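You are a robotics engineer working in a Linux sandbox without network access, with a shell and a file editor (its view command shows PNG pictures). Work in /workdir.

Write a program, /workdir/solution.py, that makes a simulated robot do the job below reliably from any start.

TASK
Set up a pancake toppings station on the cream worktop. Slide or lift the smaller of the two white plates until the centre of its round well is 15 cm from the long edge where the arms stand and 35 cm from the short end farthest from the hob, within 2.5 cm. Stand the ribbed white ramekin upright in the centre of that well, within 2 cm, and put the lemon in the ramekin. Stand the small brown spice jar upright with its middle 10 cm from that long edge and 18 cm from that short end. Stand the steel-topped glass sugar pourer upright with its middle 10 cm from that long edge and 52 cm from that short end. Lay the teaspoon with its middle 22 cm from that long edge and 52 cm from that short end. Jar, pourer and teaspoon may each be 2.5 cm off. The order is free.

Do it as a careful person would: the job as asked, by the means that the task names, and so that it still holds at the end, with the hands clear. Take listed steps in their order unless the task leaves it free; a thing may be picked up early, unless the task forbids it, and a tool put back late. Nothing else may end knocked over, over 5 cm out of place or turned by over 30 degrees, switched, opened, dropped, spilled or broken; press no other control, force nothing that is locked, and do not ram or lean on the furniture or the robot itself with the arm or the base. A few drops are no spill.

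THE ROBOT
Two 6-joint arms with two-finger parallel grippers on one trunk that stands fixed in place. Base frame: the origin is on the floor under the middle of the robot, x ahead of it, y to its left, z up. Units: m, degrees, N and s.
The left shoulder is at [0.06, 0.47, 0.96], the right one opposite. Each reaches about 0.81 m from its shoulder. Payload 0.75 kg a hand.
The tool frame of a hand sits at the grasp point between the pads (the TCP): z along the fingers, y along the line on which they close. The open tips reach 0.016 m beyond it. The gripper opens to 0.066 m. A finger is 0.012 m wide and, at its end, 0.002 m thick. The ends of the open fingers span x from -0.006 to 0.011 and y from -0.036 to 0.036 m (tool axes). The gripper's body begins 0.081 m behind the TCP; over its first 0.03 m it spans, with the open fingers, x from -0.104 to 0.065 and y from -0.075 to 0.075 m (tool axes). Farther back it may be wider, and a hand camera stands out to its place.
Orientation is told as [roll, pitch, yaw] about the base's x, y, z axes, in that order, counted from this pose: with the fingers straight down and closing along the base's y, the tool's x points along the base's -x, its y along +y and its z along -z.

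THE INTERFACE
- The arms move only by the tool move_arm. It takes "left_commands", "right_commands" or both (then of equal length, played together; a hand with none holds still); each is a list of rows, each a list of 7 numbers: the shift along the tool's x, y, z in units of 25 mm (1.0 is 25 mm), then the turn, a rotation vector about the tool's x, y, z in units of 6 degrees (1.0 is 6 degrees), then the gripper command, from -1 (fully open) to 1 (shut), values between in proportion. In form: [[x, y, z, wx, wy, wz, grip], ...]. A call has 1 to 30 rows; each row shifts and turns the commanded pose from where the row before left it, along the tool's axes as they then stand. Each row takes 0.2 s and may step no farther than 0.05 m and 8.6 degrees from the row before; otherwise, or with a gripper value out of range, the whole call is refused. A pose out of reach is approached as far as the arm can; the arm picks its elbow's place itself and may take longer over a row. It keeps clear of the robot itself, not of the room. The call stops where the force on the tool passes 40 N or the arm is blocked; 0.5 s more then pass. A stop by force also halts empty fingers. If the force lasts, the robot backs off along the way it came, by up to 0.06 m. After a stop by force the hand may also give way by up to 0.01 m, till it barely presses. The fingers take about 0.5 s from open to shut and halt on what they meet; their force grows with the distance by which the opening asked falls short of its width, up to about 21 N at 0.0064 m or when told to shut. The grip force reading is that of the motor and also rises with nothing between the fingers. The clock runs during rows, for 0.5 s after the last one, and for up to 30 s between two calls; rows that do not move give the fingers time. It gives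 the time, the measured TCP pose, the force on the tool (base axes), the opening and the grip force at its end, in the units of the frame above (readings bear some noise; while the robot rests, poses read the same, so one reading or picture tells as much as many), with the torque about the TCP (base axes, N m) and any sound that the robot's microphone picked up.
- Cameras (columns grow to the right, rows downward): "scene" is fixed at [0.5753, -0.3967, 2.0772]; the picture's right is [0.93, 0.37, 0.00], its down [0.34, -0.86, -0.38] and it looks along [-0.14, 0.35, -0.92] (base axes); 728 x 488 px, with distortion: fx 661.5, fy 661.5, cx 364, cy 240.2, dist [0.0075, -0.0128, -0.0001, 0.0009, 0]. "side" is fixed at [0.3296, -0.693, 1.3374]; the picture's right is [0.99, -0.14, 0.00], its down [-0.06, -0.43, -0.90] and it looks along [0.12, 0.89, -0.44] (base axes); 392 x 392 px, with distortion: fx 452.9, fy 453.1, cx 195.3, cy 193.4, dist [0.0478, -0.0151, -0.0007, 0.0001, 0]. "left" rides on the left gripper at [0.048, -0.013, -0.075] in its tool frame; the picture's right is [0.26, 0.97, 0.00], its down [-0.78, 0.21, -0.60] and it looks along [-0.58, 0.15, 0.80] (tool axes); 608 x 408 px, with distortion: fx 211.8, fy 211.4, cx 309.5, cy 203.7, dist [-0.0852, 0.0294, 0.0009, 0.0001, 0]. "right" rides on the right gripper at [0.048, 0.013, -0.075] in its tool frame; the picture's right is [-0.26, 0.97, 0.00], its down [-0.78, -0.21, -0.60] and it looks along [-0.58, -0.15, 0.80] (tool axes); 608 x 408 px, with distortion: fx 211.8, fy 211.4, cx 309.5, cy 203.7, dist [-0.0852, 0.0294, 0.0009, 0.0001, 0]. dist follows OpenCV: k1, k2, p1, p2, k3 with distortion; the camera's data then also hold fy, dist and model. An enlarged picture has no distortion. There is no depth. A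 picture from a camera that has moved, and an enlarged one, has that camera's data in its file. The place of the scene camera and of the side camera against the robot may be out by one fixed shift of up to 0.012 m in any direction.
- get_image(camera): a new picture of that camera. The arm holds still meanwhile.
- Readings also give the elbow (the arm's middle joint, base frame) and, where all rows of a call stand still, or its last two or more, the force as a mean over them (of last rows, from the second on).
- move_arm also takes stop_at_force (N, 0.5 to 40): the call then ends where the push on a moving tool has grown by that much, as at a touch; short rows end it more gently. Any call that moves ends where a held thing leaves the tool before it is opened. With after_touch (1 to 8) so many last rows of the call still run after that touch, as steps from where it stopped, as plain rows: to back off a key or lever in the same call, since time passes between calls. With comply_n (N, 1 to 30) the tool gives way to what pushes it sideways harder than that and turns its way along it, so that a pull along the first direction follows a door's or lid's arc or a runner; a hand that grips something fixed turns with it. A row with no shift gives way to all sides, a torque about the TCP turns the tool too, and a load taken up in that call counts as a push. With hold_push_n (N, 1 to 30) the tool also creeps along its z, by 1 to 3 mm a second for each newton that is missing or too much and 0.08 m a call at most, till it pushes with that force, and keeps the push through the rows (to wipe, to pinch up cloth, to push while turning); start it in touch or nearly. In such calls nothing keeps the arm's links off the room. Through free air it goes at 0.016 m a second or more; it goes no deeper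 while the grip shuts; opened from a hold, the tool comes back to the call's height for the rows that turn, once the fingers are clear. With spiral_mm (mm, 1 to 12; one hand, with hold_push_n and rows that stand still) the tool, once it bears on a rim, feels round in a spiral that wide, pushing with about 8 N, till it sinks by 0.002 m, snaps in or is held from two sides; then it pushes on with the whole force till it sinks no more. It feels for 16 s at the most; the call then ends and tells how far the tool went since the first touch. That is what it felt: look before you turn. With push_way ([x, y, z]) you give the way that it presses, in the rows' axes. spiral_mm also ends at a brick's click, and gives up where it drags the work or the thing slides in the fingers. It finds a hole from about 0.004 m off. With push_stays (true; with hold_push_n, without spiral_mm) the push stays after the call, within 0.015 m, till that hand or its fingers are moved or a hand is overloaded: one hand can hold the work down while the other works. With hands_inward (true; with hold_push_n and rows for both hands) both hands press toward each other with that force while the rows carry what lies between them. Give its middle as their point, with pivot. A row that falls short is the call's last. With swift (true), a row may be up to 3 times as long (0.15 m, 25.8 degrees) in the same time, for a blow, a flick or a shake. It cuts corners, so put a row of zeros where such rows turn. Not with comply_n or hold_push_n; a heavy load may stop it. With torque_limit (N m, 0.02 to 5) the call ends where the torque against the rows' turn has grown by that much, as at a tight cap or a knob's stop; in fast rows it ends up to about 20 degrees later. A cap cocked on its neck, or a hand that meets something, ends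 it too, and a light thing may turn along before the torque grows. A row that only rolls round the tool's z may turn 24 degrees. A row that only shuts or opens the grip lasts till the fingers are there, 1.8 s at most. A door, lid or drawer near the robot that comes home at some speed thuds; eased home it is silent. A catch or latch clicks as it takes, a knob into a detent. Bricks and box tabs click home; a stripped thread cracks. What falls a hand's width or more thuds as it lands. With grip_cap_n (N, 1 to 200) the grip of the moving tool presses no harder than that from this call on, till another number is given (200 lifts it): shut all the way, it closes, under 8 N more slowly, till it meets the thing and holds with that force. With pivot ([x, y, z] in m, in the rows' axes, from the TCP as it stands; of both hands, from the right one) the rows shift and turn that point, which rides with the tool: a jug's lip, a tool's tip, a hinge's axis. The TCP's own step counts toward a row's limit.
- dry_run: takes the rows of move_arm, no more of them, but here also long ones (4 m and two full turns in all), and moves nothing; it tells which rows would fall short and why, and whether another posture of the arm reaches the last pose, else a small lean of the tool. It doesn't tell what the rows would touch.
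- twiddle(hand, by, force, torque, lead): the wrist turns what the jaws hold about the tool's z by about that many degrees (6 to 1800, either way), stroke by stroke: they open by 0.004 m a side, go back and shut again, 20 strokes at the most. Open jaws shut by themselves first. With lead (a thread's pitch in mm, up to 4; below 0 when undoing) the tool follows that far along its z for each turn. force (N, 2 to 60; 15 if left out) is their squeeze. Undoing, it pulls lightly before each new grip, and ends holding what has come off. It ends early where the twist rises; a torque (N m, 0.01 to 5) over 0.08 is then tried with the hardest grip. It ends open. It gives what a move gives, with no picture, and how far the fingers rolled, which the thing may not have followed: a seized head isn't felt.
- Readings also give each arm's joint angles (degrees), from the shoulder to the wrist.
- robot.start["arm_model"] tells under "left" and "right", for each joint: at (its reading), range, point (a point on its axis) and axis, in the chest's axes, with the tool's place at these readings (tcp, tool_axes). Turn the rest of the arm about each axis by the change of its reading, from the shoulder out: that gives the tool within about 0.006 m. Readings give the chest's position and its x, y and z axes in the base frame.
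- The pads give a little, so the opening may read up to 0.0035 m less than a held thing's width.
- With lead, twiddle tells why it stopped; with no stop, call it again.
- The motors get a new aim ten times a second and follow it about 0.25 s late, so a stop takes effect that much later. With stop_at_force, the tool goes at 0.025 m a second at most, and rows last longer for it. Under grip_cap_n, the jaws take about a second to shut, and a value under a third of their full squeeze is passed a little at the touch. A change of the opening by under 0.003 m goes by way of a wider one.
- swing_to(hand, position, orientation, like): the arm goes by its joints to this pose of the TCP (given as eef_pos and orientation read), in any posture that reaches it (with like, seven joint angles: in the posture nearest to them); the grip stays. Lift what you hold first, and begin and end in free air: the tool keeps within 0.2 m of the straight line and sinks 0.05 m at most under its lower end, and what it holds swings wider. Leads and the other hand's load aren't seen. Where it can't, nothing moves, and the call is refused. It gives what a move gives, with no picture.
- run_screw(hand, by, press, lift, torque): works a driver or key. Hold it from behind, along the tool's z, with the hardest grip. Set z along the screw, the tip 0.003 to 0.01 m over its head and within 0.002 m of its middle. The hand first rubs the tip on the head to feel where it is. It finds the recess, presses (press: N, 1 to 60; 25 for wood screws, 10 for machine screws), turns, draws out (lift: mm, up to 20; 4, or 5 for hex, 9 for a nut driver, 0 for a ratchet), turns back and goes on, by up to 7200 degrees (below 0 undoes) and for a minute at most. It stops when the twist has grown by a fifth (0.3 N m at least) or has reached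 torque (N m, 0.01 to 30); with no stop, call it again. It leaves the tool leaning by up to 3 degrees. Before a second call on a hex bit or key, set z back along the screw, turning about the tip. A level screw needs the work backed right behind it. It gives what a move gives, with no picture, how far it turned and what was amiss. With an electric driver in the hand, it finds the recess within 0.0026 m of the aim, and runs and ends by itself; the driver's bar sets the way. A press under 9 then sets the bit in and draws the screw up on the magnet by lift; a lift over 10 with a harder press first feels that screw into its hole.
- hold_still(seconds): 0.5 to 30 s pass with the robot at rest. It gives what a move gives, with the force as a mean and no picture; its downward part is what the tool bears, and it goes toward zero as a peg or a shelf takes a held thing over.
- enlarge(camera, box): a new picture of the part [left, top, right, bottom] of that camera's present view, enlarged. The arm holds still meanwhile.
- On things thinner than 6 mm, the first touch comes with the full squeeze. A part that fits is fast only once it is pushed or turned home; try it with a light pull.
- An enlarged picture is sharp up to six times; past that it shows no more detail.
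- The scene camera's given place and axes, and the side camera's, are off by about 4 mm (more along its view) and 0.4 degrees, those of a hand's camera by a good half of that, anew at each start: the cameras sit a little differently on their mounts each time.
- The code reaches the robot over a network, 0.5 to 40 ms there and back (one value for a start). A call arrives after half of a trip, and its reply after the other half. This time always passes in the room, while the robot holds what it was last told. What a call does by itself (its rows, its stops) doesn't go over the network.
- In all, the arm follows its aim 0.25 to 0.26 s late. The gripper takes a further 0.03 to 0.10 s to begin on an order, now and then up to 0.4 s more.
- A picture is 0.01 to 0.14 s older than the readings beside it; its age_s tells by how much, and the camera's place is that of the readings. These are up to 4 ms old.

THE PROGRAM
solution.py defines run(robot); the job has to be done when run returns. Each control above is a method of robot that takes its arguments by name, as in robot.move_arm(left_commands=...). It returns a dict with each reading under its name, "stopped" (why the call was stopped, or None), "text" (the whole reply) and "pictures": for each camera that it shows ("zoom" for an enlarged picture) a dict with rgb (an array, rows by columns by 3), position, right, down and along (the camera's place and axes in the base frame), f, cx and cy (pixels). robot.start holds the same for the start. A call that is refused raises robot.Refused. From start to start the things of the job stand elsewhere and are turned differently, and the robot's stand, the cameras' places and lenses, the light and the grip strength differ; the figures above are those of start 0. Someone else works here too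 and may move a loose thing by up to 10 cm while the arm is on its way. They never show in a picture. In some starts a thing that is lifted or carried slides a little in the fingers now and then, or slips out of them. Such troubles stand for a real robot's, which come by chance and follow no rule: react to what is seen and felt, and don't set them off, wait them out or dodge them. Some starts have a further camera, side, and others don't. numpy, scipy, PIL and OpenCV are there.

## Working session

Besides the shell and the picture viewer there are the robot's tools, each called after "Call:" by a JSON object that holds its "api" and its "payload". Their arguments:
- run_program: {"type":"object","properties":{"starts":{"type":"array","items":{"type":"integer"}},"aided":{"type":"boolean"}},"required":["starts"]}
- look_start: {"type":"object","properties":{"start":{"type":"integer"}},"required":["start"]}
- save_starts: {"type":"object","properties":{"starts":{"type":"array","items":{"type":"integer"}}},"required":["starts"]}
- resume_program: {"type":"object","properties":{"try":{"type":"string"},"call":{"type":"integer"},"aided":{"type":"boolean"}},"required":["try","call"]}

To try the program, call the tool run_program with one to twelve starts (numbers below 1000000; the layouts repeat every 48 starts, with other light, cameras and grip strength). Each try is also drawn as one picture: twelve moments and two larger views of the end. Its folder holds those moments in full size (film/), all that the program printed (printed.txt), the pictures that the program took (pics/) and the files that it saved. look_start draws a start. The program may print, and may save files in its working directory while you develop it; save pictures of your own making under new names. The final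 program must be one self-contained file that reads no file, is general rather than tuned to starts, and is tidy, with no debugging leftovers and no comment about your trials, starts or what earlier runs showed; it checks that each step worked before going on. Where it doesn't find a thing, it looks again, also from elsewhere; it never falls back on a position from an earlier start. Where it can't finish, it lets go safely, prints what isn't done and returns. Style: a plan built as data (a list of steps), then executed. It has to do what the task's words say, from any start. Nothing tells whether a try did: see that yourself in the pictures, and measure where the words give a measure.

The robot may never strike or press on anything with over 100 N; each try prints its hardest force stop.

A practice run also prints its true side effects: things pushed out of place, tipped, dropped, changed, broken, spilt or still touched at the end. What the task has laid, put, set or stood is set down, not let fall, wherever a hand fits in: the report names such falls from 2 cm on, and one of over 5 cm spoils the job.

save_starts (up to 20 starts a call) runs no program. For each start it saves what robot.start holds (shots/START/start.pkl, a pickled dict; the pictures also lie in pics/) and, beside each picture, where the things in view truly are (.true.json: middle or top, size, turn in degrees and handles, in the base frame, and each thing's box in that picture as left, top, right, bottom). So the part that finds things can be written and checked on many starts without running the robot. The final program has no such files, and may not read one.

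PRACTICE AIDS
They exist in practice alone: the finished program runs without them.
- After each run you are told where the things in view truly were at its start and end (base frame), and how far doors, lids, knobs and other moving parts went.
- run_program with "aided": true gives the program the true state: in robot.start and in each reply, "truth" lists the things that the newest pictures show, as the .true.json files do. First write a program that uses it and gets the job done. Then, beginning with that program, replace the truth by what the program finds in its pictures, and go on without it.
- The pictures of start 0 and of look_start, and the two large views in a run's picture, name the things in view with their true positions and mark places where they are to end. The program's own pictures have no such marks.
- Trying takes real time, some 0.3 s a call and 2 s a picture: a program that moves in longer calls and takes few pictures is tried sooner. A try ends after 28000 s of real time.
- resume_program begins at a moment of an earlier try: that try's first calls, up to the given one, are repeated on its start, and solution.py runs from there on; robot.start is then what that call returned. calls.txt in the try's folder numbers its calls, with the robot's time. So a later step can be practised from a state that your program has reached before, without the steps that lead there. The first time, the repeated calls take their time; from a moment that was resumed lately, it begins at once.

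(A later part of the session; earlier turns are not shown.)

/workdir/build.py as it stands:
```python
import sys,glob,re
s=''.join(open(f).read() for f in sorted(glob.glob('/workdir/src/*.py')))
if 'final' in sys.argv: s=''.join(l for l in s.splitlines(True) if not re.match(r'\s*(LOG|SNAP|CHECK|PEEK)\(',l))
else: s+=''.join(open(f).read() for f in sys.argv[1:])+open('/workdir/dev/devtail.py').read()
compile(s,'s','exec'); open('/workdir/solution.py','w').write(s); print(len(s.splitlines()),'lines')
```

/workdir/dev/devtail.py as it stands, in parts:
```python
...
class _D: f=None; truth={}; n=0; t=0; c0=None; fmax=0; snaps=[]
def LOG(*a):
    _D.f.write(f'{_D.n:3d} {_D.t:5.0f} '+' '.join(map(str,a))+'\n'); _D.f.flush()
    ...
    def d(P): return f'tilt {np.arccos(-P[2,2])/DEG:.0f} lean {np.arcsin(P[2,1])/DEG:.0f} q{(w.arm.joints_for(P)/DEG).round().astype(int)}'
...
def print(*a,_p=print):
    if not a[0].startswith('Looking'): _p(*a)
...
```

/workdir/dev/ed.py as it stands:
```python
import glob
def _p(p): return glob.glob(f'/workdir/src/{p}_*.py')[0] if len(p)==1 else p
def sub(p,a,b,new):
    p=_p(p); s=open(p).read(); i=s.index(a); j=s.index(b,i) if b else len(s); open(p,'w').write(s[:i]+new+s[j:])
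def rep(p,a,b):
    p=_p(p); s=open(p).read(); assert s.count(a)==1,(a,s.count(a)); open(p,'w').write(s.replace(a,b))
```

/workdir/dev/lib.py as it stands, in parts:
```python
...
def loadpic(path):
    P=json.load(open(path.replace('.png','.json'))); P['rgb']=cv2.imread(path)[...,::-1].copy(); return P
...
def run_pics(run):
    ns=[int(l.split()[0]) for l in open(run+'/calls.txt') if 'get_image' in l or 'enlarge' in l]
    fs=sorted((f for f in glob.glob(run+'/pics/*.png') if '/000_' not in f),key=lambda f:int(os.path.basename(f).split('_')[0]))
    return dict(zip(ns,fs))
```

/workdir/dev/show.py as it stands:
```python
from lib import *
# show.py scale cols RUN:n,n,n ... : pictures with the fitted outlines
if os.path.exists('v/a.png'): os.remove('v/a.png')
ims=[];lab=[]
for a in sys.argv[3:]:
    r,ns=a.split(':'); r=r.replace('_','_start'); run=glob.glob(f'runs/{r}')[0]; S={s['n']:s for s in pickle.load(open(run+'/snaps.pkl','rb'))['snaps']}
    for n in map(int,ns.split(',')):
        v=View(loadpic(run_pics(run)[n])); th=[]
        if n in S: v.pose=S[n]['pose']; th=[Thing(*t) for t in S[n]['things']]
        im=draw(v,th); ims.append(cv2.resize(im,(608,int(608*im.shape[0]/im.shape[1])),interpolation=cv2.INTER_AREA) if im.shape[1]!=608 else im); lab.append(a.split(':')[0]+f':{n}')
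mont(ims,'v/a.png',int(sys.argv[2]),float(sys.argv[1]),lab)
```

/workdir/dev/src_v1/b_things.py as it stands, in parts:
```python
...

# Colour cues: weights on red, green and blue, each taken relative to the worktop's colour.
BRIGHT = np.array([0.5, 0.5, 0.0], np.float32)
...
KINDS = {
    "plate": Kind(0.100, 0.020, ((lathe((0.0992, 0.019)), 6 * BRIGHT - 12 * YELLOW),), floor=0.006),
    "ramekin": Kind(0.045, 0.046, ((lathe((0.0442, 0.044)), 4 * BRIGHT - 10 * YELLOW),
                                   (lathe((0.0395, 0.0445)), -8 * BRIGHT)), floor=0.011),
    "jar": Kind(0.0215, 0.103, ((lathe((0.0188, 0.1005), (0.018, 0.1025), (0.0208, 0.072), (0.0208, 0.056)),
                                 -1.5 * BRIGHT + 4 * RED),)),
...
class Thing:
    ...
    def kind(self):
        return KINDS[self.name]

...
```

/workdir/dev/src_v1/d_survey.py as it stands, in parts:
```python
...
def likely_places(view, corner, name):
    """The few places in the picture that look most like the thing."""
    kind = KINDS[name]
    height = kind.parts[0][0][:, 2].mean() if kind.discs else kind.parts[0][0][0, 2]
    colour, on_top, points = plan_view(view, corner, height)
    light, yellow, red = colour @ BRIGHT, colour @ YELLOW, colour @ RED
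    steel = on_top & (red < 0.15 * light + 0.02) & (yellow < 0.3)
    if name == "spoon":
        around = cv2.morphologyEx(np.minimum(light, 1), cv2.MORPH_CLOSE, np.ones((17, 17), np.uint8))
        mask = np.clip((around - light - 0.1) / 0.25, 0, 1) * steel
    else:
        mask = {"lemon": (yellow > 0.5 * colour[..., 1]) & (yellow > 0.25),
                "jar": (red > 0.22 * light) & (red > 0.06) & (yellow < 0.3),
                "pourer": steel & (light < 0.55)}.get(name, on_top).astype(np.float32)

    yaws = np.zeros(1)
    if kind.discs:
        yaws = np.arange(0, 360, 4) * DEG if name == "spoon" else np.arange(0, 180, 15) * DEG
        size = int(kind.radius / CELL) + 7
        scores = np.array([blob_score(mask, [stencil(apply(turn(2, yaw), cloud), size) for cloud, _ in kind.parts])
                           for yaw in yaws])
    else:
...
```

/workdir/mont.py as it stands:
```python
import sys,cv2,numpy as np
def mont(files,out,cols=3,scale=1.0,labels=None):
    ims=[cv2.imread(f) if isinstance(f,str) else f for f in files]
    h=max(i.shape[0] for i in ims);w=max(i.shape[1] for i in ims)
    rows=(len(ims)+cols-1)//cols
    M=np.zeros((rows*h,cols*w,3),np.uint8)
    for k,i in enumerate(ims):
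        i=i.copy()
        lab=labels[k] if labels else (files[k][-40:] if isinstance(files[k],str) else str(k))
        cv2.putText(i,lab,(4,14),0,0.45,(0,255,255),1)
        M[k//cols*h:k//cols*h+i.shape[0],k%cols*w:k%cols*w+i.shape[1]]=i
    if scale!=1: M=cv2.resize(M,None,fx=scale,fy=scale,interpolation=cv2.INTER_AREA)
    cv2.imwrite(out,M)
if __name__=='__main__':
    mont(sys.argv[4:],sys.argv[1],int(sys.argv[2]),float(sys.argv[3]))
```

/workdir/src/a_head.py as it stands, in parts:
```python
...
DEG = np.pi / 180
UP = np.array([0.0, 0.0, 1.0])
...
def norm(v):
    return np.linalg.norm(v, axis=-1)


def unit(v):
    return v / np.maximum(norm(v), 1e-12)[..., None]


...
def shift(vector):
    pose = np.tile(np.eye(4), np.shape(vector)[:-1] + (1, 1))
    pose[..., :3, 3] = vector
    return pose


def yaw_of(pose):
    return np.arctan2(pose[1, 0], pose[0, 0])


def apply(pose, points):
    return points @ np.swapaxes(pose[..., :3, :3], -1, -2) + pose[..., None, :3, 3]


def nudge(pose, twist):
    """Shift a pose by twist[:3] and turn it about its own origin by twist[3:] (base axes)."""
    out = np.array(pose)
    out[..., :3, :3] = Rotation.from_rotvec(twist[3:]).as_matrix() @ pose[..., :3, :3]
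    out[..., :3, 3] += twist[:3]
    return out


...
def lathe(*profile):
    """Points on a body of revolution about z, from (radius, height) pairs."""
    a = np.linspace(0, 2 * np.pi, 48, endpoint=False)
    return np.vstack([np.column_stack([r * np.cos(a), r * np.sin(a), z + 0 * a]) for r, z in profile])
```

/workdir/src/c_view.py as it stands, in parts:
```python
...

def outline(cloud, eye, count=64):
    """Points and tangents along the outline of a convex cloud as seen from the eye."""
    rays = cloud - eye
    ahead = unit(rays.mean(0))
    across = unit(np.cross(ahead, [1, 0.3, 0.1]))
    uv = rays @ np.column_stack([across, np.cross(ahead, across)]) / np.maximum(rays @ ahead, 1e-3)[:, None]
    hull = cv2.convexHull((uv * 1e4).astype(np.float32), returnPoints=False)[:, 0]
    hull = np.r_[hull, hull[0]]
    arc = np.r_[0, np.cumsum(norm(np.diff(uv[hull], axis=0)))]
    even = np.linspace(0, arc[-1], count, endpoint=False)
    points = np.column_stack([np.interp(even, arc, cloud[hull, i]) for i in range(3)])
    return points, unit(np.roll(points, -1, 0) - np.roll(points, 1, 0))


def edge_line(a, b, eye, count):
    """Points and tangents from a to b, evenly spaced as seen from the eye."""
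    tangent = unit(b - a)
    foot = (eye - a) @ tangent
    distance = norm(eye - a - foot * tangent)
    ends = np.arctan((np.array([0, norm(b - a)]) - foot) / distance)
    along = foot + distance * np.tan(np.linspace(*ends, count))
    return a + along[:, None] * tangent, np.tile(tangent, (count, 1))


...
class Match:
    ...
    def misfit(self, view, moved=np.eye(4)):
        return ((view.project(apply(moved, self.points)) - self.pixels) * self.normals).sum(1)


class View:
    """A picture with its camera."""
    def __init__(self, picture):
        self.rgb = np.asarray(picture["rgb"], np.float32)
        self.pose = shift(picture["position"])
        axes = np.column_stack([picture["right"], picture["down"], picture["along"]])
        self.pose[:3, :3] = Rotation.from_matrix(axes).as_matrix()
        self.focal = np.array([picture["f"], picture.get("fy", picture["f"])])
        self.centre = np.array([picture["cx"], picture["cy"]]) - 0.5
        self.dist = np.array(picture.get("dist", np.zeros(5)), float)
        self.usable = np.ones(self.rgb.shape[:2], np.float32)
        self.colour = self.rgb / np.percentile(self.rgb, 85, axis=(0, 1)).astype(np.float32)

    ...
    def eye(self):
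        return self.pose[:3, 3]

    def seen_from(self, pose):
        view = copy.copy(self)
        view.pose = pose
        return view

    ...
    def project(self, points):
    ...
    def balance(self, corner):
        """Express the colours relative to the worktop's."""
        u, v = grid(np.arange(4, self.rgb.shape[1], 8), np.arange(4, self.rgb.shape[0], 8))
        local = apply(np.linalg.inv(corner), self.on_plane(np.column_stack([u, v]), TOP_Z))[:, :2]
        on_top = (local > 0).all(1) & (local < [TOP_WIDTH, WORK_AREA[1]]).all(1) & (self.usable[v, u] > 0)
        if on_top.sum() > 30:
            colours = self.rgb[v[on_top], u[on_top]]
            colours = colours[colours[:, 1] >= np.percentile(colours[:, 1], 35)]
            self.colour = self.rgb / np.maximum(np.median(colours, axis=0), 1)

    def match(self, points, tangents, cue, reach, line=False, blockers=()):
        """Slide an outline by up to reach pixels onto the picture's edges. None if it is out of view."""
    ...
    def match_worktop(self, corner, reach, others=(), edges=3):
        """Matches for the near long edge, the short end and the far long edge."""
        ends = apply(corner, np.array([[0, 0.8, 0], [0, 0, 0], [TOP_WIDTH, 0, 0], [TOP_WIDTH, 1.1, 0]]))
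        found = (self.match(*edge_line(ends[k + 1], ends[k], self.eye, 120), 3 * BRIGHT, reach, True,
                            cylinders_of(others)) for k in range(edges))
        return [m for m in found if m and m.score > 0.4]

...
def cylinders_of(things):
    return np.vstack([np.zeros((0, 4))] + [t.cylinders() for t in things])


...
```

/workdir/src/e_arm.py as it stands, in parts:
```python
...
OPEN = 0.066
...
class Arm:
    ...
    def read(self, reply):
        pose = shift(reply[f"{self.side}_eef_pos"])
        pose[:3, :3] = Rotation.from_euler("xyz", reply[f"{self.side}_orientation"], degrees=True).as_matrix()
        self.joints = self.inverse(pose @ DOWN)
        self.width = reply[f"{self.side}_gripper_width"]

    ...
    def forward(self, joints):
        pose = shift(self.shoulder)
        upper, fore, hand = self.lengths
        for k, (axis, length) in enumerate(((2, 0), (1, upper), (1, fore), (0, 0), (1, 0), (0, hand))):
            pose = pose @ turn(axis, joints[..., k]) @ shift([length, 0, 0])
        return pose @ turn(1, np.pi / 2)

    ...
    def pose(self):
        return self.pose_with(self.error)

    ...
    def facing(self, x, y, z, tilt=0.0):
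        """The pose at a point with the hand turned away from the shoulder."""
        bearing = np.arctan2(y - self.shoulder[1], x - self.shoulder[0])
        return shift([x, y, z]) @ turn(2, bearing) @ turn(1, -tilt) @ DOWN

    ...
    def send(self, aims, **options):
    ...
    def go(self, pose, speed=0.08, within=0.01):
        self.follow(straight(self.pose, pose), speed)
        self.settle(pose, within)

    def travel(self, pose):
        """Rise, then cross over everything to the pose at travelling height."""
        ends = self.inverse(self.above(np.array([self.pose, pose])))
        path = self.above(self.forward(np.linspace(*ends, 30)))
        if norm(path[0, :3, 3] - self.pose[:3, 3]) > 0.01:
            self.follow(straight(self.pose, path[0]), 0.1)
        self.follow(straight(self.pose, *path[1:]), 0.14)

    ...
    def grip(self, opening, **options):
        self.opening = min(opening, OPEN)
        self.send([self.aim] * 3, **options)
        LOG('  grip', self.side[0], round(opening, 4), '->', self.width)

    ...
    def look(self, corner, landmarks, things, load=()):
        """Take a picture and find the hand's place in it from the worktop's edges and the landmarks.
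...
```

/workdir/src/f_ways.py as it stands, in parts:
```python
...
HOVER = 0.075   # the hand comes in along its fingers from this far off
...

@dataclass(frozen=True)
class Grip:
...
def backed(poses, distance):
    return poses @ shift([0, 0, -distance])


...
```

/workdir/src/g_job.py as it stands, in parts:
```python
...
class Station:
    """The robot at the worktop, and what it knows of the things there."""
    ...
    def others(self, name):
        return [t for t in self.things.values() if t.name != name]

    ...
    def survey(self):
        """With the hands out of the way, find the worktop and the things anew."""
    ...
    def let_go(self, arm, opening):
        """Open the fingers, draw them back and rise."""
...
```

```bash
cd /workdir && W=170 ./lg 009_start4 'STEP|grip|peek|route|mv|sight' 108 133; W=170 ./lg 009_start10 'STEP|grip|peek|route|sight' 172 245;  W=170 ./lg 009_start10 'STEP|grip|peek|route|mv' 344 377; tail -3 runs/009_start10/calls.txt | cut -c1-300
```

```text
== runs/009_start4
108 STEP ramekin right cost 0.0 to [0.15 0.36] skew 20 x -10 op 36 | tilt 5 lean 0 q[18 -62 91 -5 57 41] | tilt 5 lean 0 q[47 -37 48 -5 76 48]
109 mv r [0.467 -0.342 1.036] err [1.1 -0.4 -3.7 -0.1 1.4 0.3] q [18 -69 71 -4 85 39] lead [-1 1 5] h [1 -1] 
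110 sight ramekin moved [-1.1 2.6 9.2] 0 score 0.81
111 mv r [0.463 -0.338 1.036] err [0.8 -0 0.7 0.1 -0.1 -0.1] q [19 -70 73 -5 84 40] lead [-2 1 4] h [-1 1] 
112 mv r [0.463 -0.338 0.971] err [-0.8 1.7 -0.4 -0.1 0.1 0] q [19 -68 83 -5 72 41] lead [-1 -0 4] h [1 1] 
113 sight ramekin moved [-0.1 0.3 0.3] 0 score 0.84
114 mv r [0.465 -0.339 0.942] err [-1.1 -0.6 0.3 0 -0 -0.2] q [19 -66 87 -5 67 40] lead [0 0 4] h [1 1] 
115 sight ramekin moved [-0.2 -0.1 -0.1] 0 score 0.76
116 mv r [0.467 -0.339 0.922] err [-0.2 0.3 0.2 -0 -0.1 -0] q [19 -65 88 -5 63 41] lead [1 0 4] h [1 1] 
117 sight ramekin moved [0.4 0.1 -0.6] 0 score 0.71
118 grip r 0.036 -> 0.0358
119 mv r [0.467 -0.339 0.921] err [0.3 -1.7 -0.6 -0.1 0.2 0.3] q [18 -64 88 -5 63 40] lead [0 2 4] h [0.9 -1] 
120 mv r [0.469 -0.34 0.896] err [0.3 0.3 1.2 0.1 0.2 -0.4] q [19 -62 90 -5 59 41] lead [-0 2 3] h [1 1] 
121 peek ramekin [0.475, -0.31, 0.873] tilt 0 yaw 81.0 [0.85, 0.896] hand [0.461 -0.348 0.897] w 0.0358
122 grip r 0.0 -> 0.0043
122 route lift [18 15 15 15 29 29 29 29 29 29]
123 mv r [0.471 -0.339 0.915] err [-1.7 -0.3 -3.9 -0.4 0.3 0] q [19 -63 89 -6 62 41] lead [2 2 7] h [-1 -1] 
124 peek ramekin [0.473, -0.312, 0.885] tilt 4 yaw 83.0 [0.858, 0.911] hand [0.46 -0.348 0.911] w 0.0041
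125 mv r [0.461 -0.127 0.926] err [4.4 -3.8 -0.5 -0.9 -0.4 -0.5] q [42 -46 58 -6 76 48] lead [-3 6 8] h [1 -1] 
126 peek ramekin [0.457, -0.1, 0.891] tilt 5 yaw 98.0 [0.863, 0.918] hand [0.456 -0.138 0.924] w 0.0041
127 mv r [0.458 -0.072 0.926] err [0.5 0.3 0.3 0.2 -0.1 0.3] q [47 -38 44 -6 82 47] lead [-3 5 7] h [1 -1] 
128 peek ramekin [0.447, -0.043, 0.893] tilt 5 yaw 103.0 [0.865, 0.92] hand [0.45 -0.08 0.926] w 0.0041
129 mv r [0.458 -0.072 0.908] err [-0.4 1.7 2.1 0.5 -0.4 -0.1] q [47 -38 46 -6 78 48] lead [-3 3 5] h [1 1] 
130 mv r [0.458 -0.072 0.898] err [0.5 1.5 5 0.4 -0.5 0.1] q [47 -38 47 -6 77 48] lead [-3 3 5] h [1 1] contact
131 mv r [0.458 -0.072 0.891] err [1 2 12 0.6 -0.7 0.3] q [47 -38 47 -6 77 48] lead [-3 3 5] h [1 1] contact
132 peek ramekin [0.446, -0.04, 0.873] tilt 0 yaw 103.0 [0.85, 0.896] hand [0.45 -0.079 0.903] w 0.0043
133 grip r 0.036 -> 0.0362
== runs/009_start10
172 STEP ramekin right cost 0.4 to [0.15 0.36] skew -60 x -32 op 36 | tilt 25 lean 0 q[33 -71 109 23 32 -42] | tilt 25 lean 0 q[46 -32 42 18 61 -38]
174 sight ramekin moved [-1.5 -0.9 5.4] 0 score 0.85
177 sight ramekin moved [-1 -0.2 -0.5] 0 score 0.8
179 sight ramekin moved [0.1 -0.1 -0.8] 0 score 0.73
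181 sight ramekin moved [-0.1 -0.4 -0.6] 0 score 0.71
182 grip r 0.036 -> 0.0357
184 peek ramekin [0.415, -0.231, 0.873] tilt 0 yaw -147.0 [0.85, 0.896] hand [0.375 -0.21 0.89] w 0.0357
185 grip r 0.0 -> 0.0047
185 route lift [18 18 18 18 35 35 35 35 35 35]
187 peek ramekin [0.412, -0.229, 0.889] tilt 1 yaw -149.0 [0.865, 0.912] hand [0.377 -0.208 0.907] w 0.0047
189 grip r 0.036 -> 0.036
191 peek ramekin [0.419, -0.204, 0.873] tilt 0 yaw -155.0 [0.85, 0.896] hand [0.395 -0.156 0.995] w 0.036
194 grip r 0.066 -> 0.066
196 STEP ramekin right cost 0.4 to [0.15 0.36] skew -10 x 17 op 36 | tilt 25 lean 0 q[35 -69 104 -17 34 40] | tilt 25 lean 0 q[47 -32 41 -10 60 32]
198 sight ramekin moved [-1.7 -1 4.6] 0 score 0.86
201 sight ramekin moved [-0.8 -0.6 -0.7] 0 score 0.8
203 sight ramekin moved [-0 0.1 -0.2] 0 score 0.68
205 sight ramekin moved [0.2 -0.1 -0.7] 0 score 0.61
206 grip r 0.036 -> 0.036
208 peek ramekin [0.419, -0.204, 0.873] tilt 0 yaw -155.0 [0.85, 0.896] hand [0.427 -0.246 0.891] w 0.036
209 grip r 0.0 -> 0.0057
209 route lift [18 18 18 35 35 35 35 35 35 35]
211 peek ramekin [0.422, -0.207, 0.885] tilt 3 yaw -160.0 [0.86, 0.911] hand [0.427 -0.248 0.905] w 0.0057
213 grip r 0.036 -> 0.036
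215 peek ramekin [0.446, -0.142, 0.873] tilt 0 yaw -151.0 [0.85, 0.896] hand [0.449 -0.128 0.99] w 0.036
218 grip r 0.066 -> 0.066
220 STEP ramekin right cost 0.4 to [0.15 0.36] skew -20 x 23 op 36 | tilt 25 lean 0 q[38 -59 89 -11 37 27] | tilt 25 lean 0 q[47 -32 41 -11 60 32]
222 sight ramekin moved [-0.5 -1.7 4.3] 0 score 0.85
225 sight ramekin moved [-1.4 -0 0] 0 score 0.79
227 sight ramekin moved [0.2 -0.4 -0.8] 0 score 0.69
229 sight ramekin moved [0.4 0.3 -0.2] 0 score 0.63
230 grip r 0.036 -> 0.036
232 peek ramekin [0.446, -0.142, 0.873] tilt 0 yaw -151.0 [0.85, 0.896] hand [0.462 -0.181 0.894] w 0.036
233 grip r 0.0 -> 0.005
233 route lift [20 35 35 35 35 35 35 35 35 35]
236 peek ramekin [0.452, -0.14, 0.896] tilt 1 yaw -157.0 [0.871, 0.92] hand [0.464 -0.18 0.916] w 0.005
238 peek ramekin [0.482, -0.044, 0.911] tilt 1 yaw -157.0 [0.887, 0.935] hand [0.494 -0.083 0.931] w 0.005
240 peek ramekin [0.504, 0.012, 0.908] tilt 1 yaw -157.0 [0.884, 0.932] hand [0.515 -0.026 0.929] w 0.005
244 peek ramekin [0.507, 0.011, 0.88] tilt 2 yaw -156.0 [0.856, 0.905] hand [0.518 -0.027 0.901] w 0.005
245 grip r 0.036 -> 0.036
== runs/009_start10
344 STEP lemon right cost 6.7 to [0.16 0.36] skew 10 x 4 op 66 | tilt 22 lean -20 q[12 -23 26 17 73 -111] | tilt 30 lean 0 q[44 -30 37 10 55 -19]
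346 mv r [0.589 -0.32 1.048] err [3.5 -1.9 2.8 0.7 1.1 -0.3] q [9 -47 38 18 86 -110] lead [1 6 -8] h [1 -1] 
348 mv r [0.589 -0.314 1.048] err [-0.3 0.3 -6 -0.2 0.7 0.4] q [10 -49 41 18 84 -111] lead [1 6 -2] h [-0.7 1] 
349 mv r [0.652 -0.303 0.95] err [0.8 3.6 6.7 0.2 -0.5 0.3] q [10 -32 27 19 79 -112] lead [0 2 -9] h [1 -1] 
351 mv r [0.658 -0.293 0.923] err [0.3 1 -1 -0.1 -0.1 -0.2] q [10 -29 29 19 75 -112] lead [0 1 -8] h [1 1] 
353 mv r [0.661 -0.287 0.905] err [0.9 -0.1 0.8 -0.2 0.1 -0.1] q [11 -27 28 19 74 -112] lead [-1 1 -9] h [1 -0.7] 
355 mv r [0.666 -0.28 0.883] err [0.2 0.2 0.3 0 -0 -0.2] q [11 -25 28 19 72 -112] lead [-1 1 -9] h [1 -1] 
356 peek lemon [0.67, -0.286, 0.878] tilt 0 yaw 128.0 [0.85, 0.907] hand [0.664 -0.282 0.883] w 0.066
357 grip r 0.0 -> 0.051
357 route lift [75 122 123 81 20 18 18 20 48 73]
358 mv r [0.667 -0.278 0.959] err [-30.1 -6.8 -72.6 -3 12.3 -0.1] q [12 -19 15 18 90 -106] lead [-4 0 -16] h [1 -1] 
359 mv r [0.667 -0.278 0.959] err [-32.4 -6.5 -73.3 -2.3 12.7 0.3] q [11 -20 17 18 90 -107] lead [-6 -0 -22] h [1 -1] 
360 mv r [0.667 -0.278 0.959] err [-31.7 -5.9 -74.5 -2.8 12.4 -0] q [12 -20 17 18 89 -107] lead [-8 -2 -27] h [1 -1] 
361 mv r [0.667 -0.278 0.959] err [-32.4 -6.2 -75 -2.8 13.2 0.1] q [12 -19 15 18 91 -106] lead [-9 -3 -32] h [1 -1] 
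362 peek lemon [0.636, -0.291, 0.879] tilt 10 yaw 127.0 [0.846, 0.913] hand [0.632 -0.286 0.884] w 0.051
365 mv r [0.483 -0.023 0.956] err [-6.4 -6.9 -23 -2.2 2.6 -0.2] q [43 -43 53 13 56 -24] lead [-2 4 -9] h [1 -1] 
366 mv r [0.483 -0.023 0.956] err [0.4 0 -7.8 -0.4 0.6 -0.2] q [43 -43 51 13 55 -24] lead [-2 4 -1] h [-1 -1] 
367 mv r [0.483 -0.023 0.956] err [0.7 1.3 2.2 0.3 -0.3 0.3] q [43 -44 51 13 55 -25] lead [-3 2 -3] h [-1 -0.6] 
368 peek lemon [0.482, -0.026, 0.966] tilt 28 yaw 72.0 [0.919, 1.012] hand [0.481 -0.022 0.959] w 0.0488
369 mv r [0.51 0.015 0.956] err [-0.4 -2.3 6.2 0.1 -0.4 -0.2] q [43 -32 30 11 64 -17] lead [-3 5 -9] h [1 -1] 
370 mv r [0.51 0.015 0.956] err [-0.6 0.6 1.6 -0 0.3 -0.2] q [44 -31 28 11 65 -17] lead [-2 4 -11] h [1 -1] 
371 peek lemon [0.507, 0.009, 0.964] tilt 30 yaw 69.0 [0.917, 1.011] hand [0.508 0.013 0.959] w 0.0488
372 mv r [0.51 0.015 0.918] err [1 0.9 -0.2 0.2 -0.2 0.5] q [44 -31 35 12 57 -19] lead [-3 3 -11] h [0.8 1] 
373 mv r [0.51 0.015 0.908] err [0.2 1 -1.2 0.1 0.2 -0.2] q [44 -30 37 12 56 -19] lead [-3 3 -11] h [1 1] contact
374 mv r [0.51 0.015 0.901] err [0.8 1.6 3.9 0.3 -0.1 -0.3] q [44 -30 37 12 55 -19] lead [-3 3 -11] h [0.8 1] contact
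375 peek lemon [0.507, 0.01, 0.91] tilt 29 yaw 69.0 [0.863, 0.957] hand [0.508 0.014 0.905] w 0.049
376 grip r 0.062 -> 0.0555
377 mv r [0.492 -0.017 0.97] err [-0.6 -1.2 -6.8 -0.3 0.4 -0.3] q [43 -42 47 12 57 -19] lead [-3 4 -4] h [-1 1] 
387 645.4 s move_arm
388 645.4 s get_image
389 648.4 s move_arm
```

```bash
cd /workdir && cat > dev/e4.py <<'E'
def run(robot):
    st=Station(robot); st.survey(); arm=st.arms[0]; first=True
    def rep(tag,r=None):
        r=r or _D.last; LOG('RES',tag,'z',round(arm.pose[2,3]*1e3,1),'xy',(arm.pose[:2,3]*1e3).round(),'aim-read',((arm.aim[:3,3]-arm.forward(arm.joints)[:3,3])*1e3).round(),'F',r['left_contact_force'],'t',r['t'])
    for x,y,tilt in [(0.07,0.68,0),(0.38,0.52,35)]:
        p=apply(st.corner,np.array([[x,y,0]]))[0]; pose=backed(arm.facing(*p,tilt*DEG),0.016)
        arm.travel(backed(pose,HOVER)); arm.go(backed(pose,0.05)); arm.look(st.corner,st.others(None),st.others(None)); arm.grip(0.02)
        LOG('RES expect',round(pose[2,3]*1e3,1))
        for n,rows in [(1,10),(3,10),(3,25),(6,15)]:
            arm.go(shift(0.012*UP)@pose,0.04,0.002); rep('over'); z0=arm.forward(arm.joints)[2,3]
            r=robot.move_arm(left_commands=[[0]*6+[1-2*arm.opening/OPEN]]*rows,hold_push_n=n,push_way=(-arm.aim[2,:3]).tolist()); arm.read(r); rep(f'push{n}x{rows}',r)
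            if first: LOG('TXT',r['text'],[k for k in r]); first=False
            arm.send([arm.aim]*4); rep('still')
            arm.send([shift(0.005*k*UP)@arm.aim for k in range(1,5)]+[shift(0.02*UP)@arm.aim]*2); rep('up20')
        st.let_go(arm,0.02)
E
python3 build.py dev/e4.py
```

```text
1354 lines
```

Call:
{"api": "run_program", "payload": {"starts": [16], "aided": true}}

```text
start 16: the program ran to its end; ended at 99 s after 55 calls; force stops 1, the hardest at 40 N; side effects: none; picture: runs/010_start16/film.png
truly, at the start (base frame, m): side plate middle [0.41, 0.0, 0.86], turned -180.0 degrees; island worktop top [0.68, 0.35, 0.85], turned -180.0 degrees; ramekin middle [0.349, -0.402, 0.873], turned 21.0 degrees; spice jar middle [0.518, -0.308, 0.9], turned -172.0 degrees; sugar pourer middle [0.664, 0.101, 0.917], turned -101.0 degrees; lemon middle [0.701, -0.289, 0.878], turned 10.0 degrees; teaspoon middle [0.548, -0.137, 0.857], turned -90.0 degrees; lid middle [0.518, -0.308, 0.944], turned -172.0 degrees; bottle cap middle [0.405, 0.465, 1.056], turned 162.0 degrees
truly, at the end (base frame, m): side plate middle [0.41, 0.0, 0.86], turned -180.0 degrees; island worktop top [0.68, 0.35, 0.85], turned -180.0 degrees; ramekin middle [0.349, -0.402, 0.873], turned 21.0 degrees; spice jar middle [0.518, -0.308, 0.9], turned -172.0 degrees; sugar pourer middle [0.69, 0.071, 0.917], turned -104.0 degrees; lemon middle [0.701, -0.289, 0.878], turned 10.0 degrees; teaspoon middle [0.548, -0.137, 0.857], turned -90.0 degrees; dinner plate middle [0.705, 0.35, 0.861], turned -180.0 degrees; lid middle [0.518, -0.308, 0.944], turned -172.0 degrees; batter bottle middle [0.405, 0.465, 0.956], turned 162.0 degrees
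Traceback (most recent call last):
  File "solution.py", line 1351, in run
    try: _run(_Spy(robot))
         ~~~~^^^^^^^^^^^^^
  File "solution.py", line 1276, in run
    arm.go(shift(0.012*UP)@pose,0.04,0.002); rep('over'); z0=arm.forward(arm.joints)[2,3]
    ~~~~~~^^^^^^^^^^^^^^^^^^^^^^^^^^^^^^^^^
  File "solution.py", line 685, in go
    self.follow(straight(self.pose, pose), speed)
    ~~~~~~~~~~~^^^^^^^^^^^^^^^^^^^^^^^^^^^^^^^^^^
  File "solution.py", line 647, in follow
    self.play(path, speed)
    ~~~~~~~~~^^^^^^^^^^^^^
  File "solution.py", line 677, in play
    self.send(aims)
    ~~~~~~~~~^^^^^^
  File "solution.py", line 641, in send
    raise Setback(reply["stopped"] or "out of reach")
<run_path>.Setback: out of reach
```

```bash
cd /workdir && ./lg 010_start16 'RES |STOP' | cut -c1-140; grep -A16 TXT runs/010_start16/log.txt | cut -c1-400 | grep -v right_; ./lg 010_start16 'mv' 45
```

```text
== runs/010_start16
20 RES expect 866.0
21 RES over z 877.1 xy [372 231] aim-read [-3 1 -7] F [2.5, -0.5, 6.3] t 42.0
22 RES push1x10 z 874.3 xy [372 231] aim-read [-3 1 -4] F [1.2, -1.4, 6.4] t 44.5
23 RES still z 873.5 xy [372 231] aim-read [-3 1 -3] F [1.1, 0.1, 6.0] t 45.8
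24 RES up20 z 876.6 xy [366 235] aim-read [3 -2 14] F [-1.4, 0.1, -8.7] t 47.5
28 RES over z 879.2 xy [372 232] aim-read [0 -1 11] F [9.9, -6.1, -4.1] t 51.9
29 RES push3x10 z 875.2 xy [374 229] aim-read [-2 1 15] F [4.9, -3.1, 4.5] t 54.4
30 RES still z 874.9 xy [373 230] aim-read [-2 1 15] F [3.8, -2.3, 3.3] t 55.7
31 RES up20 z 880.1 xy [368 233] aim-read [4 -2 30] F [-0.5, 0.2, -9.1] t 57.4
34 RES over z 879.3 xy [374 233] aim-read [3 -3 28] F [-2.0, 2.6, -8.8] t 61.1
35 RES push3x25 z 865.9 xy [378 229] aim-read [-2 1 41] F [3.8, -2.0, 5.8] t 66.6
36 RES still z 866.0 xy [378 229] aim-read [-2 1 41] F [4.8, -1.9, 3.6] t 67.9
37 RES up20 z 870.8 xy [372 233] aim-read [5 -3 56] F [0.5, -0.4, -8.5] t 69.7
41 RES over z 876.2 xy [372 232] aim-read [7 -1 56] F [-0.4, -1.9, -7.6] t 74.9
42 RES push6x15 z 866.2 xy [379 227] aim-read [0 4 66] F [1.7, -2.1, 6.5] t 78.4
43 RES still z 866.2 xy [379 227] aim-read [0 4 66] F [1.9, -1.6, 6.0] t 79.7
44 RES up20 z 869.8 xy [374 231] aim-read [5 -0 82] F [-0.7, 0.8, -9.0] t 81.4
53 RES expect 863.1
54 STOPPED row 9 (left hand): the force on the tool passed its limit at 40 N 
 22    44 TXT t: 44.5
left_eef_pos: [0.3682, 0.2295, 0.8761]
left_orientation: [-2.4, 0.4, -35.6]
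left_contact_force: [1.2, -1.4, 6.4]
left_mean force: [2.44, -0.86, 6.34]
left_ft_torque: [0.24, 0.18, -0.12]
left_gripper_width: 0.0202
left_gripper_force: 0.2
left_joint angles: [36.7, 15.4, 0.0, 106.3, 2.8, 58.7, -0.4]
left_elbow: [0.17, 0.388, 1.233]
== runs/010_start16
45 mv l [0.374 0.232 0.945] err [0.8 1.5 -27.8 -0.2 -0.3 -0.4] q [-36 -67 92 -3 66 1] lead [1 -1 75] h [-1 -1] 
47 mv l [0.374 0.233 1.036] err [0.2 1.7 2.5 -0.1 -0.2 0.4] q [-36 -73 75 -3 88 1] lead [1 -2 73] h [-1 -1] 
48 mv l [0.374 0.233 1.036] err [1 -0.7 3.9 -0.3 -0.3 -0.1] q [-36 -73 75 -3 88 1] lead [0 -2 69] h [0.6 -0.7] 
50 mv l [0.585 0.131 1.036] err [-0.5 -1 -7.1 0.5 1 -0.1] q [-32 -45 42 -3 60 1] lead [1 -1 76] h [1 -1] 
51 mv l [0.649 0.09 0.904] err [-0.1 2 -2.4 0.1 -0 0] q [-32 -20 20 -3 56 1] lead [1 -3 78] h [1 -1] 
```

```bash
cd /workdir && ./lg 009_start16 'sight (jar|pourer|ramekin|lemon)|peek (jar|pourer|ramekin|lemon)' | cut -c1-22 | tr '\n' ';'; ./lg 009_start10 'sight' 252 264; W=140 ./lg 009_start15 'mv|STOP|peek' 123 130
```

```text
== runs/009_start16;137 sight pourer moved;140 sight pourer moved;142 sight pourer moved;144 sight pourer moved;146 peek pourer [0.664;149 peek pourer [0.667;152 peek pourer [0.416;154 peek pourer [0.4, ;159 peek pourer [0.401;162 peek pourer [0.401;169 sight ramekin move;172 sight ramekin move;174 sight ramekin move;176 sight ramekin move;179 peek ramekin [0.34;182 peek ramekin [0.34;185 peek ramekin [0.42;187 peek ramekin [0.45;191 peek ramekin [0.45;194 peek ramekin [0.45;201 sight jar moved [0;204 sight jar moved [0;206 sight jar moved [-;208 sight jar moved [0;210 peek jar [0.518, -;214 peek jar [0.517, -;216 peek jar [0.458, -;218 peek jar [0.399, -;223 peek jar [0.403, -;226 peek jar [0.403, -;233 sight lemon moved ;236 sight lemon moved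 ;238 sight lemon moved ;240 sight lemon moved ;242 peek lemon [0.701,;246 peek lemon [0.702,;249 peek lemon [0.499,;251 peek lemon [0.451,;256 peek lemon [0.452,;259 peek lemon [0.45, ;== runs/009_start10
254 sight jar moved [1.7 0.9 0.8] 0 score 0.52
257 sight jar moved [-0 -1.9 0.4] 0 score 0.39
== runs/009_start15
124 mv l [0.515 0.204 0.883] err [0.5 -1.4 4.5 -0.3 -0.5 -0.1] q [-25 -41 56 -14 75 92] lead [4 -1 11] h [1 -1] 
125 mv l [0.515 0.204 0.883] err [0.7 -2 3.4 -0.4 -0.6 -0.2] q [-25 -41 56 -14 74 92] lead [3 1 8] h [1 -0.8] 
126 mv l [0.515 0.204 0.883] err [-0.2 0.3 1 -0.1 0.1 0.1] q [-25 -40 56 -14 75 92] lead [3 1 7] h [1 -0.9] 
127 mv l [0.512 0.198 0.863] err [-0.8 3.1 2.7 0.6 0.2 0.2] q [-26 -39 58 -13 72 92] lead [3 1 7] h [1 1] contact
128 mv l [0.512 0.198 0.856] err [0.1 2.8 9.6 0.2 0 0.2] q [-26 -39 58 -14 72 92] lead [3 1 7] h [1 1] contact
129 peek spoon [0.477, 0.164, 0.857] tilt 13 yaw -133.0 [0.847, 0.868] hand [0.511 0.2 0.866] w 0.0352
130 STOPPED row 1 (left hand): the force on the tool passed its limit at 40 N 
```

```bash
cd /workdir && python3 dev/show.py 0.8 3 009_16:140,144,152,172,176,185,204,208,216,236,240,251 && echo ok
```

```text
ok
```

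View /workdir/v/a.png

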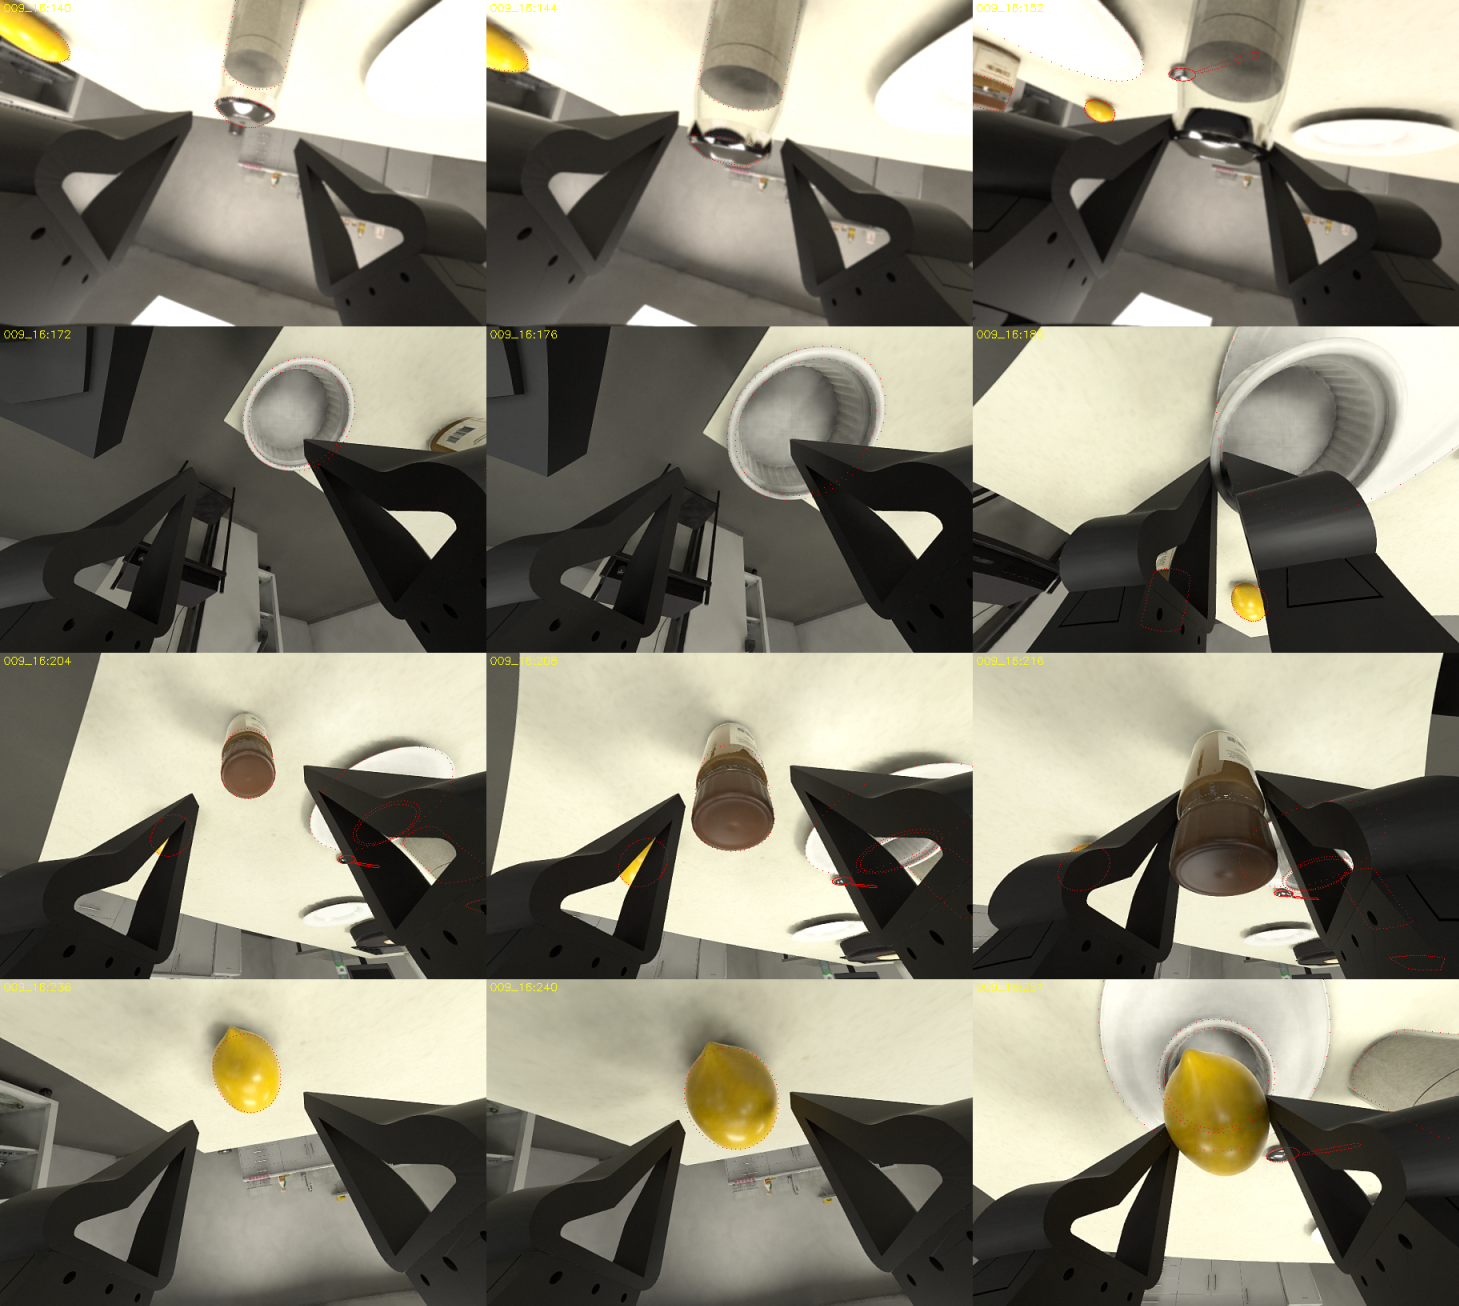

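```bash
cd /workdir && python3 - <<'E'
import sys; sys.path.append('dev')
from ed import *
sub('b','# Colour cues','@dataclass(frozen','''# Colour cues, relative to the worktop's colour. The two tints hardly change in a shadow.
BRIGHT, YELLOW, RED = np.eye(3, dtype=np.float32)


''')
sub('c','def outline(','def edge_line','''def outline(cloud, eye, count=72):
    """Points and tangents along the outline of a convex cloud, evenly spaced as seen from the eye."""
    rays = unit(cloud - eye)
    ahead = unit(rays.mean(0))
    for k in range(1, 40):
        if (rays @ ahead).min() < 0.05:
            ahead = unit(ahead + rays[(rays @ ahead).argmin()] / (k + 2))
    across = unit(np.cross(ahead, [1, 0.3, 0.1]))
    uv = rays @ np.column_stack([across, np.cross(ahead, across)]) / np.maximum(rays @ ahead, 1e-3)[:, None]
    hull = cv2.convexHull((uv * 1e4).astype(np.float32), returnPoints=False)[:, 0]
    hull = np.r_[hull, hull[0]]
    arc = np.r_[0, np.cumsum(norm(np.diff(rays[hull], axis=0)))]
    even = np.linspace(0, arc[-1], count, endpoint=False)
    points = np.column_stack([np.interp(even, arc, cloud[hull, i]) for i in range(3)])
    return points, unit(np.roll(points, -1, 0) - np.roll(points, 1, 0))


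def cues(rgb, reference):
    """Brightness and the two tints of each pixel."""
    red, green, blue = np.moveaxis(rgb / np.maximum(reference, 1).astype(np.float32), 2, 0)
    bright = (red + green) / 2
    scale = 0.15 + 0.85 * bright
    return np.dstack([bright, (green - blue) / scale, (red - green) / scale])


''')
rep('c','self.colour = self.rgb / np.percentile(self.rgb, 85, axis=(0, 1)).astype(np.float32)','self.colour = cues(self.rgb, np.percentile(self.rgb[::4, ::4], 85, axis=(0, 1)))')
rep('c','self.colour = self.rgb / np.maximum(np.median(colours, axis=0), 1)','self.colour = cues(self.rgb, np.median(colours, axis=0))')
rep('d','''    light, yellow, red = colour @ BRIGHT, colour @ YELLOW, colour @ RED
    steel = on_top & (red < 0.15 * light + 0.02) & (yellow < 0.3)''','''    light, yellow, red = np.moveaxis(colour, 2, 0)
    steel = on_top & (red < 0.17) & (yellow < 0.35)''')
rep('d','''{"lemon": (yellow > 0.5 * colour[..., 1]) & (yellow > 0.25),
                "jar": (red > 0.22 * light) & (red > 0.06) & (yellow < 0.3),
''','''{"lemon": yellow > 0.45, "jar": (red > 0.18) & (yellow < 0.5),
''')
E
cat > dev/ds.py <<'E'
from lib import *
def snaps(pat,kind='hand'):
    for run in sorted(glob.glob('/workdir/runs/'+pat)):
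        D=pickle.load(open(run+'/snaps.pkl','rb')); pics=run_pics(run); c=D['corner']
        for s in D['snaps']:
            if s['n']<0 or s['n'] not in pics: continue
            f=pics[s['n']]
            if ('zoom' in f)!=(kind=='zoom'): continue
            s['run']=run.split('/')[-1].replace('start',''); s['file']=f; s['corner']=c; s['c0']=D['c0']
            yield s
def load(s):
    v=View(loadpic(s['file'])); v.pose=s['pose']; v.usable=np.unpackbits(s['usable'])[:v.usable.size].reshape(v.usable.shape).astype(np.float32); v.balance(s['corner']); return v
H=dict(plate=.01,ramekin=.023,jar=.05,pourer=.067,lemon=.028,spoon=.007)
def true_things(s):
    return {n:Thing(n,apply(s['corner'],np.r_[T['centre'][:2]-s['c0'],T['centre'][2]-H[n]-.85][None])[0],T['yaw']*DEG+yaw_of(s['corner'])) for n,T in s['truth'].items()}
E
cat > dev/m1.py <<'E'
from ds import *
LX=np.array([-.0405,-.038,-.033,-.025,-.014,-.002,.01,.021,.029,.0345])
def mk(p):
    g=lambda k:p[k]*1e-3
    a=g('plate'); b=g('ramekin'); j=g('jar'); q=g('pourer'); l=g('lemon'); s=g('spoon')
    u=np.sin(np.linspace(-1.5,1.5,25)); e=l[3]*100
    lem=lathe(*zip(l[0]*(1-abs(u)**e)**(1/e)*(1+l[4]*10*u), l[1]*u+l[2]))[:,[2,0,1]]+l[5]*UP
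    han=np.array([(x,sd*w,z) for x,w,z in [(.018,s[0],s[1]),(-.02,s[2],s[3]),(-.062,s[4],s[5]),(s[6],.002,s[5])] for sd in(-1,1)])
    han=np.vstack([han,han-s[11]*UP])
    bowl=np.vstack([lathe((1,s[10])),lathe((.7,s[10]-.006)),lathe((.3,s[10]-.0085))])*[s[7],s[8],1]+[s[9],0,0]
    return dict(plate=[(lathe((a[0],a[1])),6*BRIGHT-12*YELLOW)],ramekin=[(lathe((b[0],b[1])),4*BRIGHT-10*YELLOW),(lathe((b[2],b[3])),-8*BRIGHT)],
      jar=[(lathe((j[0],j[1]),(j[0]-.0008,j[1]+.002),(j[2],.072),(j[2],j[3])),-1.5*BRIGHT+3*RED)],
      pourer=[(lathe((q[0],q[1]),(q[2],q[3])),-3*BRIGHT),(lathe((q[4],q[5]),(q[6],q[7])),-7*BRIGHT)],lemon=[(lem,3*YELLOW)],spoon=[(han,-3*BRIGHT-6*YELLOW),(bowl,-3*BRIGHT-6*YELLOW)])
P0=dict(plate=[99.2,19],ramekin=[44.2,44,39.5,44.5],jar=[18.8,100.5,20.8,56],pourer=[26.5,124,14.5,133.5,28,86,31,5],lemon=[28.9,38.5,0,22,0,28.3],spoon=[2,11,3,9,4.6,4,-70,23.5,14.5,46.5,9,1])
P={k:np.array(v,float) for k,v in P0.items()}; idx={}; n=0
for k in P: idx[k]=6+n; n+=len(P[k])
def install(P):
    for k,parts in mk(P).items(): KINDS[k]=replace(KINDS[k],parts=tuple(parts))
def dist(v,cloud,pose,pix):
    c=v.project(outline(apply(pose,cloud),v.eye,200)[0]).clip(-5e3,5e3).astype(np.float32)
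    return np.array([cv2.pointPolygonTest(c,(float(a),float(b)),True) for a,b in pix])
S=[s for s in snaps('009*') if all(abs(t.at[2]-.853)<.005 for t in true_things(s).values()) and len(s['truth'])==6]
seen=set(); S2=[]
for s in S:
    k=(s['run'],*(s['pose'][:3,3]/.015).round())
    if k not in seen: seen.add(k); S2.append(s)
S=S2[::2]; print(len(S))
for it in range(3):
    install(P); A=np.zeros((n,n)); B=np.zeros(n); M0=mk(P); MD={k:[mk({**P,k:P[k]+.2*e})[k] for e in np.eye(len(P[k]))] for k in P}
    for s in S:
        v=load(s); T=true_things(s); J=[];R=[]
        ms=[(None,0,m) for m in v.match_worktop(s['corner'],4,T.values())]
        for k,t in T.items():
            bl=cylinders_of(o for o in T.values() if o.name not in(k,'plate','spoon'))
            for i,(cloud,cue) in enumerate(t.kind.parts):
                m=v.match(*outline(apply(t.pose,cloud),v.eye),cue,4,blockers=bl)
                if m and m.score>.35 and len(m.points)>8: ms.append((k,i,m))
        for k,i,m in ms:
            r=m.misfit(v); j=np.zeros((len(r),6+n))
            for a in range(6): j[:,a]=(m.misfit(v.seen_from(nudge(v.pose,1e-5*np.eye(6)[a])))-r)/1e-5*(.005 if a<3 else .02)
            if k:
                d0=dist(v,M0[k][i][0],T[k].pose,m.pixels); sg=np.sign(np.sum((d0-d0.mean())*(r-r.mean())))
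                for a,md in enumerate(MD[k]):
                    if abs(md[i][0]-M0[k][i][0]).max()>0: j[:,idx[k]+a]=sg*(dist(v,md[i][0],T[k].pose,m.pixels)-d0)/.2
            J.append(j);R.append(r)
        if not J: continue
        J=np.vstack(J);R=np.concatenate(R); d=np.zeros(6)
        for sc in(4,2,1.2):
            w=.15/(1+((R+J[:,:6]@d)/sc)**2); Hh=J.T@(w[:,None]*J); g=J.T@(w*R); Hp=np.linalg.inv(Hh[:6,:6]+np.eye(6)); d=-Hp@g[:6]
        s['pose']=nudge(s['pose'],d*np.repeat([.005,.02],3))
        A+=Hh[6:,6:]-Hh[6:,:6]@Hp@Hh[:6,6:]; B+=g[6:]-Hh[6:,:6]@Hp@g[:6]
    x=np.concatenate([P[k]-P0[k] for k in P]); C=np.linalg.inv(A+np.eye(n)*.5); d=-C@(B+.5*x)
    for k in P: P[k]=P[k]+d[idx[k]-6:idx[k]-6+len(P[k])]
for k in P: print(k,P[k].round(1),np.sqrt(np.diag(C))[idx[k]-6:idx[k]-6+len(P[k])].round(1))
E
time python3 dev/m1.py
```

```text
199
plate [99.9 20.3] [0.1 0.1]
ramekin [44.8 46.  40.8 46.6] [0.1 0.2 0.1 0.2]
jar [ 18.8 101.2  20.6  57.6] [0.1 0.2 0.1 0.2]
pourer [ 26.8 124.7  15.6 132.8  28.4  85.3  33.3   3.1] [0.1 0.2 0.6 0.3 0.1 0.3 0.1 0.3]
lemon [28.3 38.   2.2 22.8  1.1 28.8] [0.1 0.2 0.2 0.4 0.8 0.2]
spoon [  1.7  14.    3.2   9.    4.1   2.2 -68.3  23.3  14.   47.    9.    2.6] [0.1 0.2 1.4 0.7 0.1 0.2 0.3 0.2 0.1 0.2 0.2 0.2]
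real	0m23.466s
user	0m24.231s
sys	0m0.781s
```

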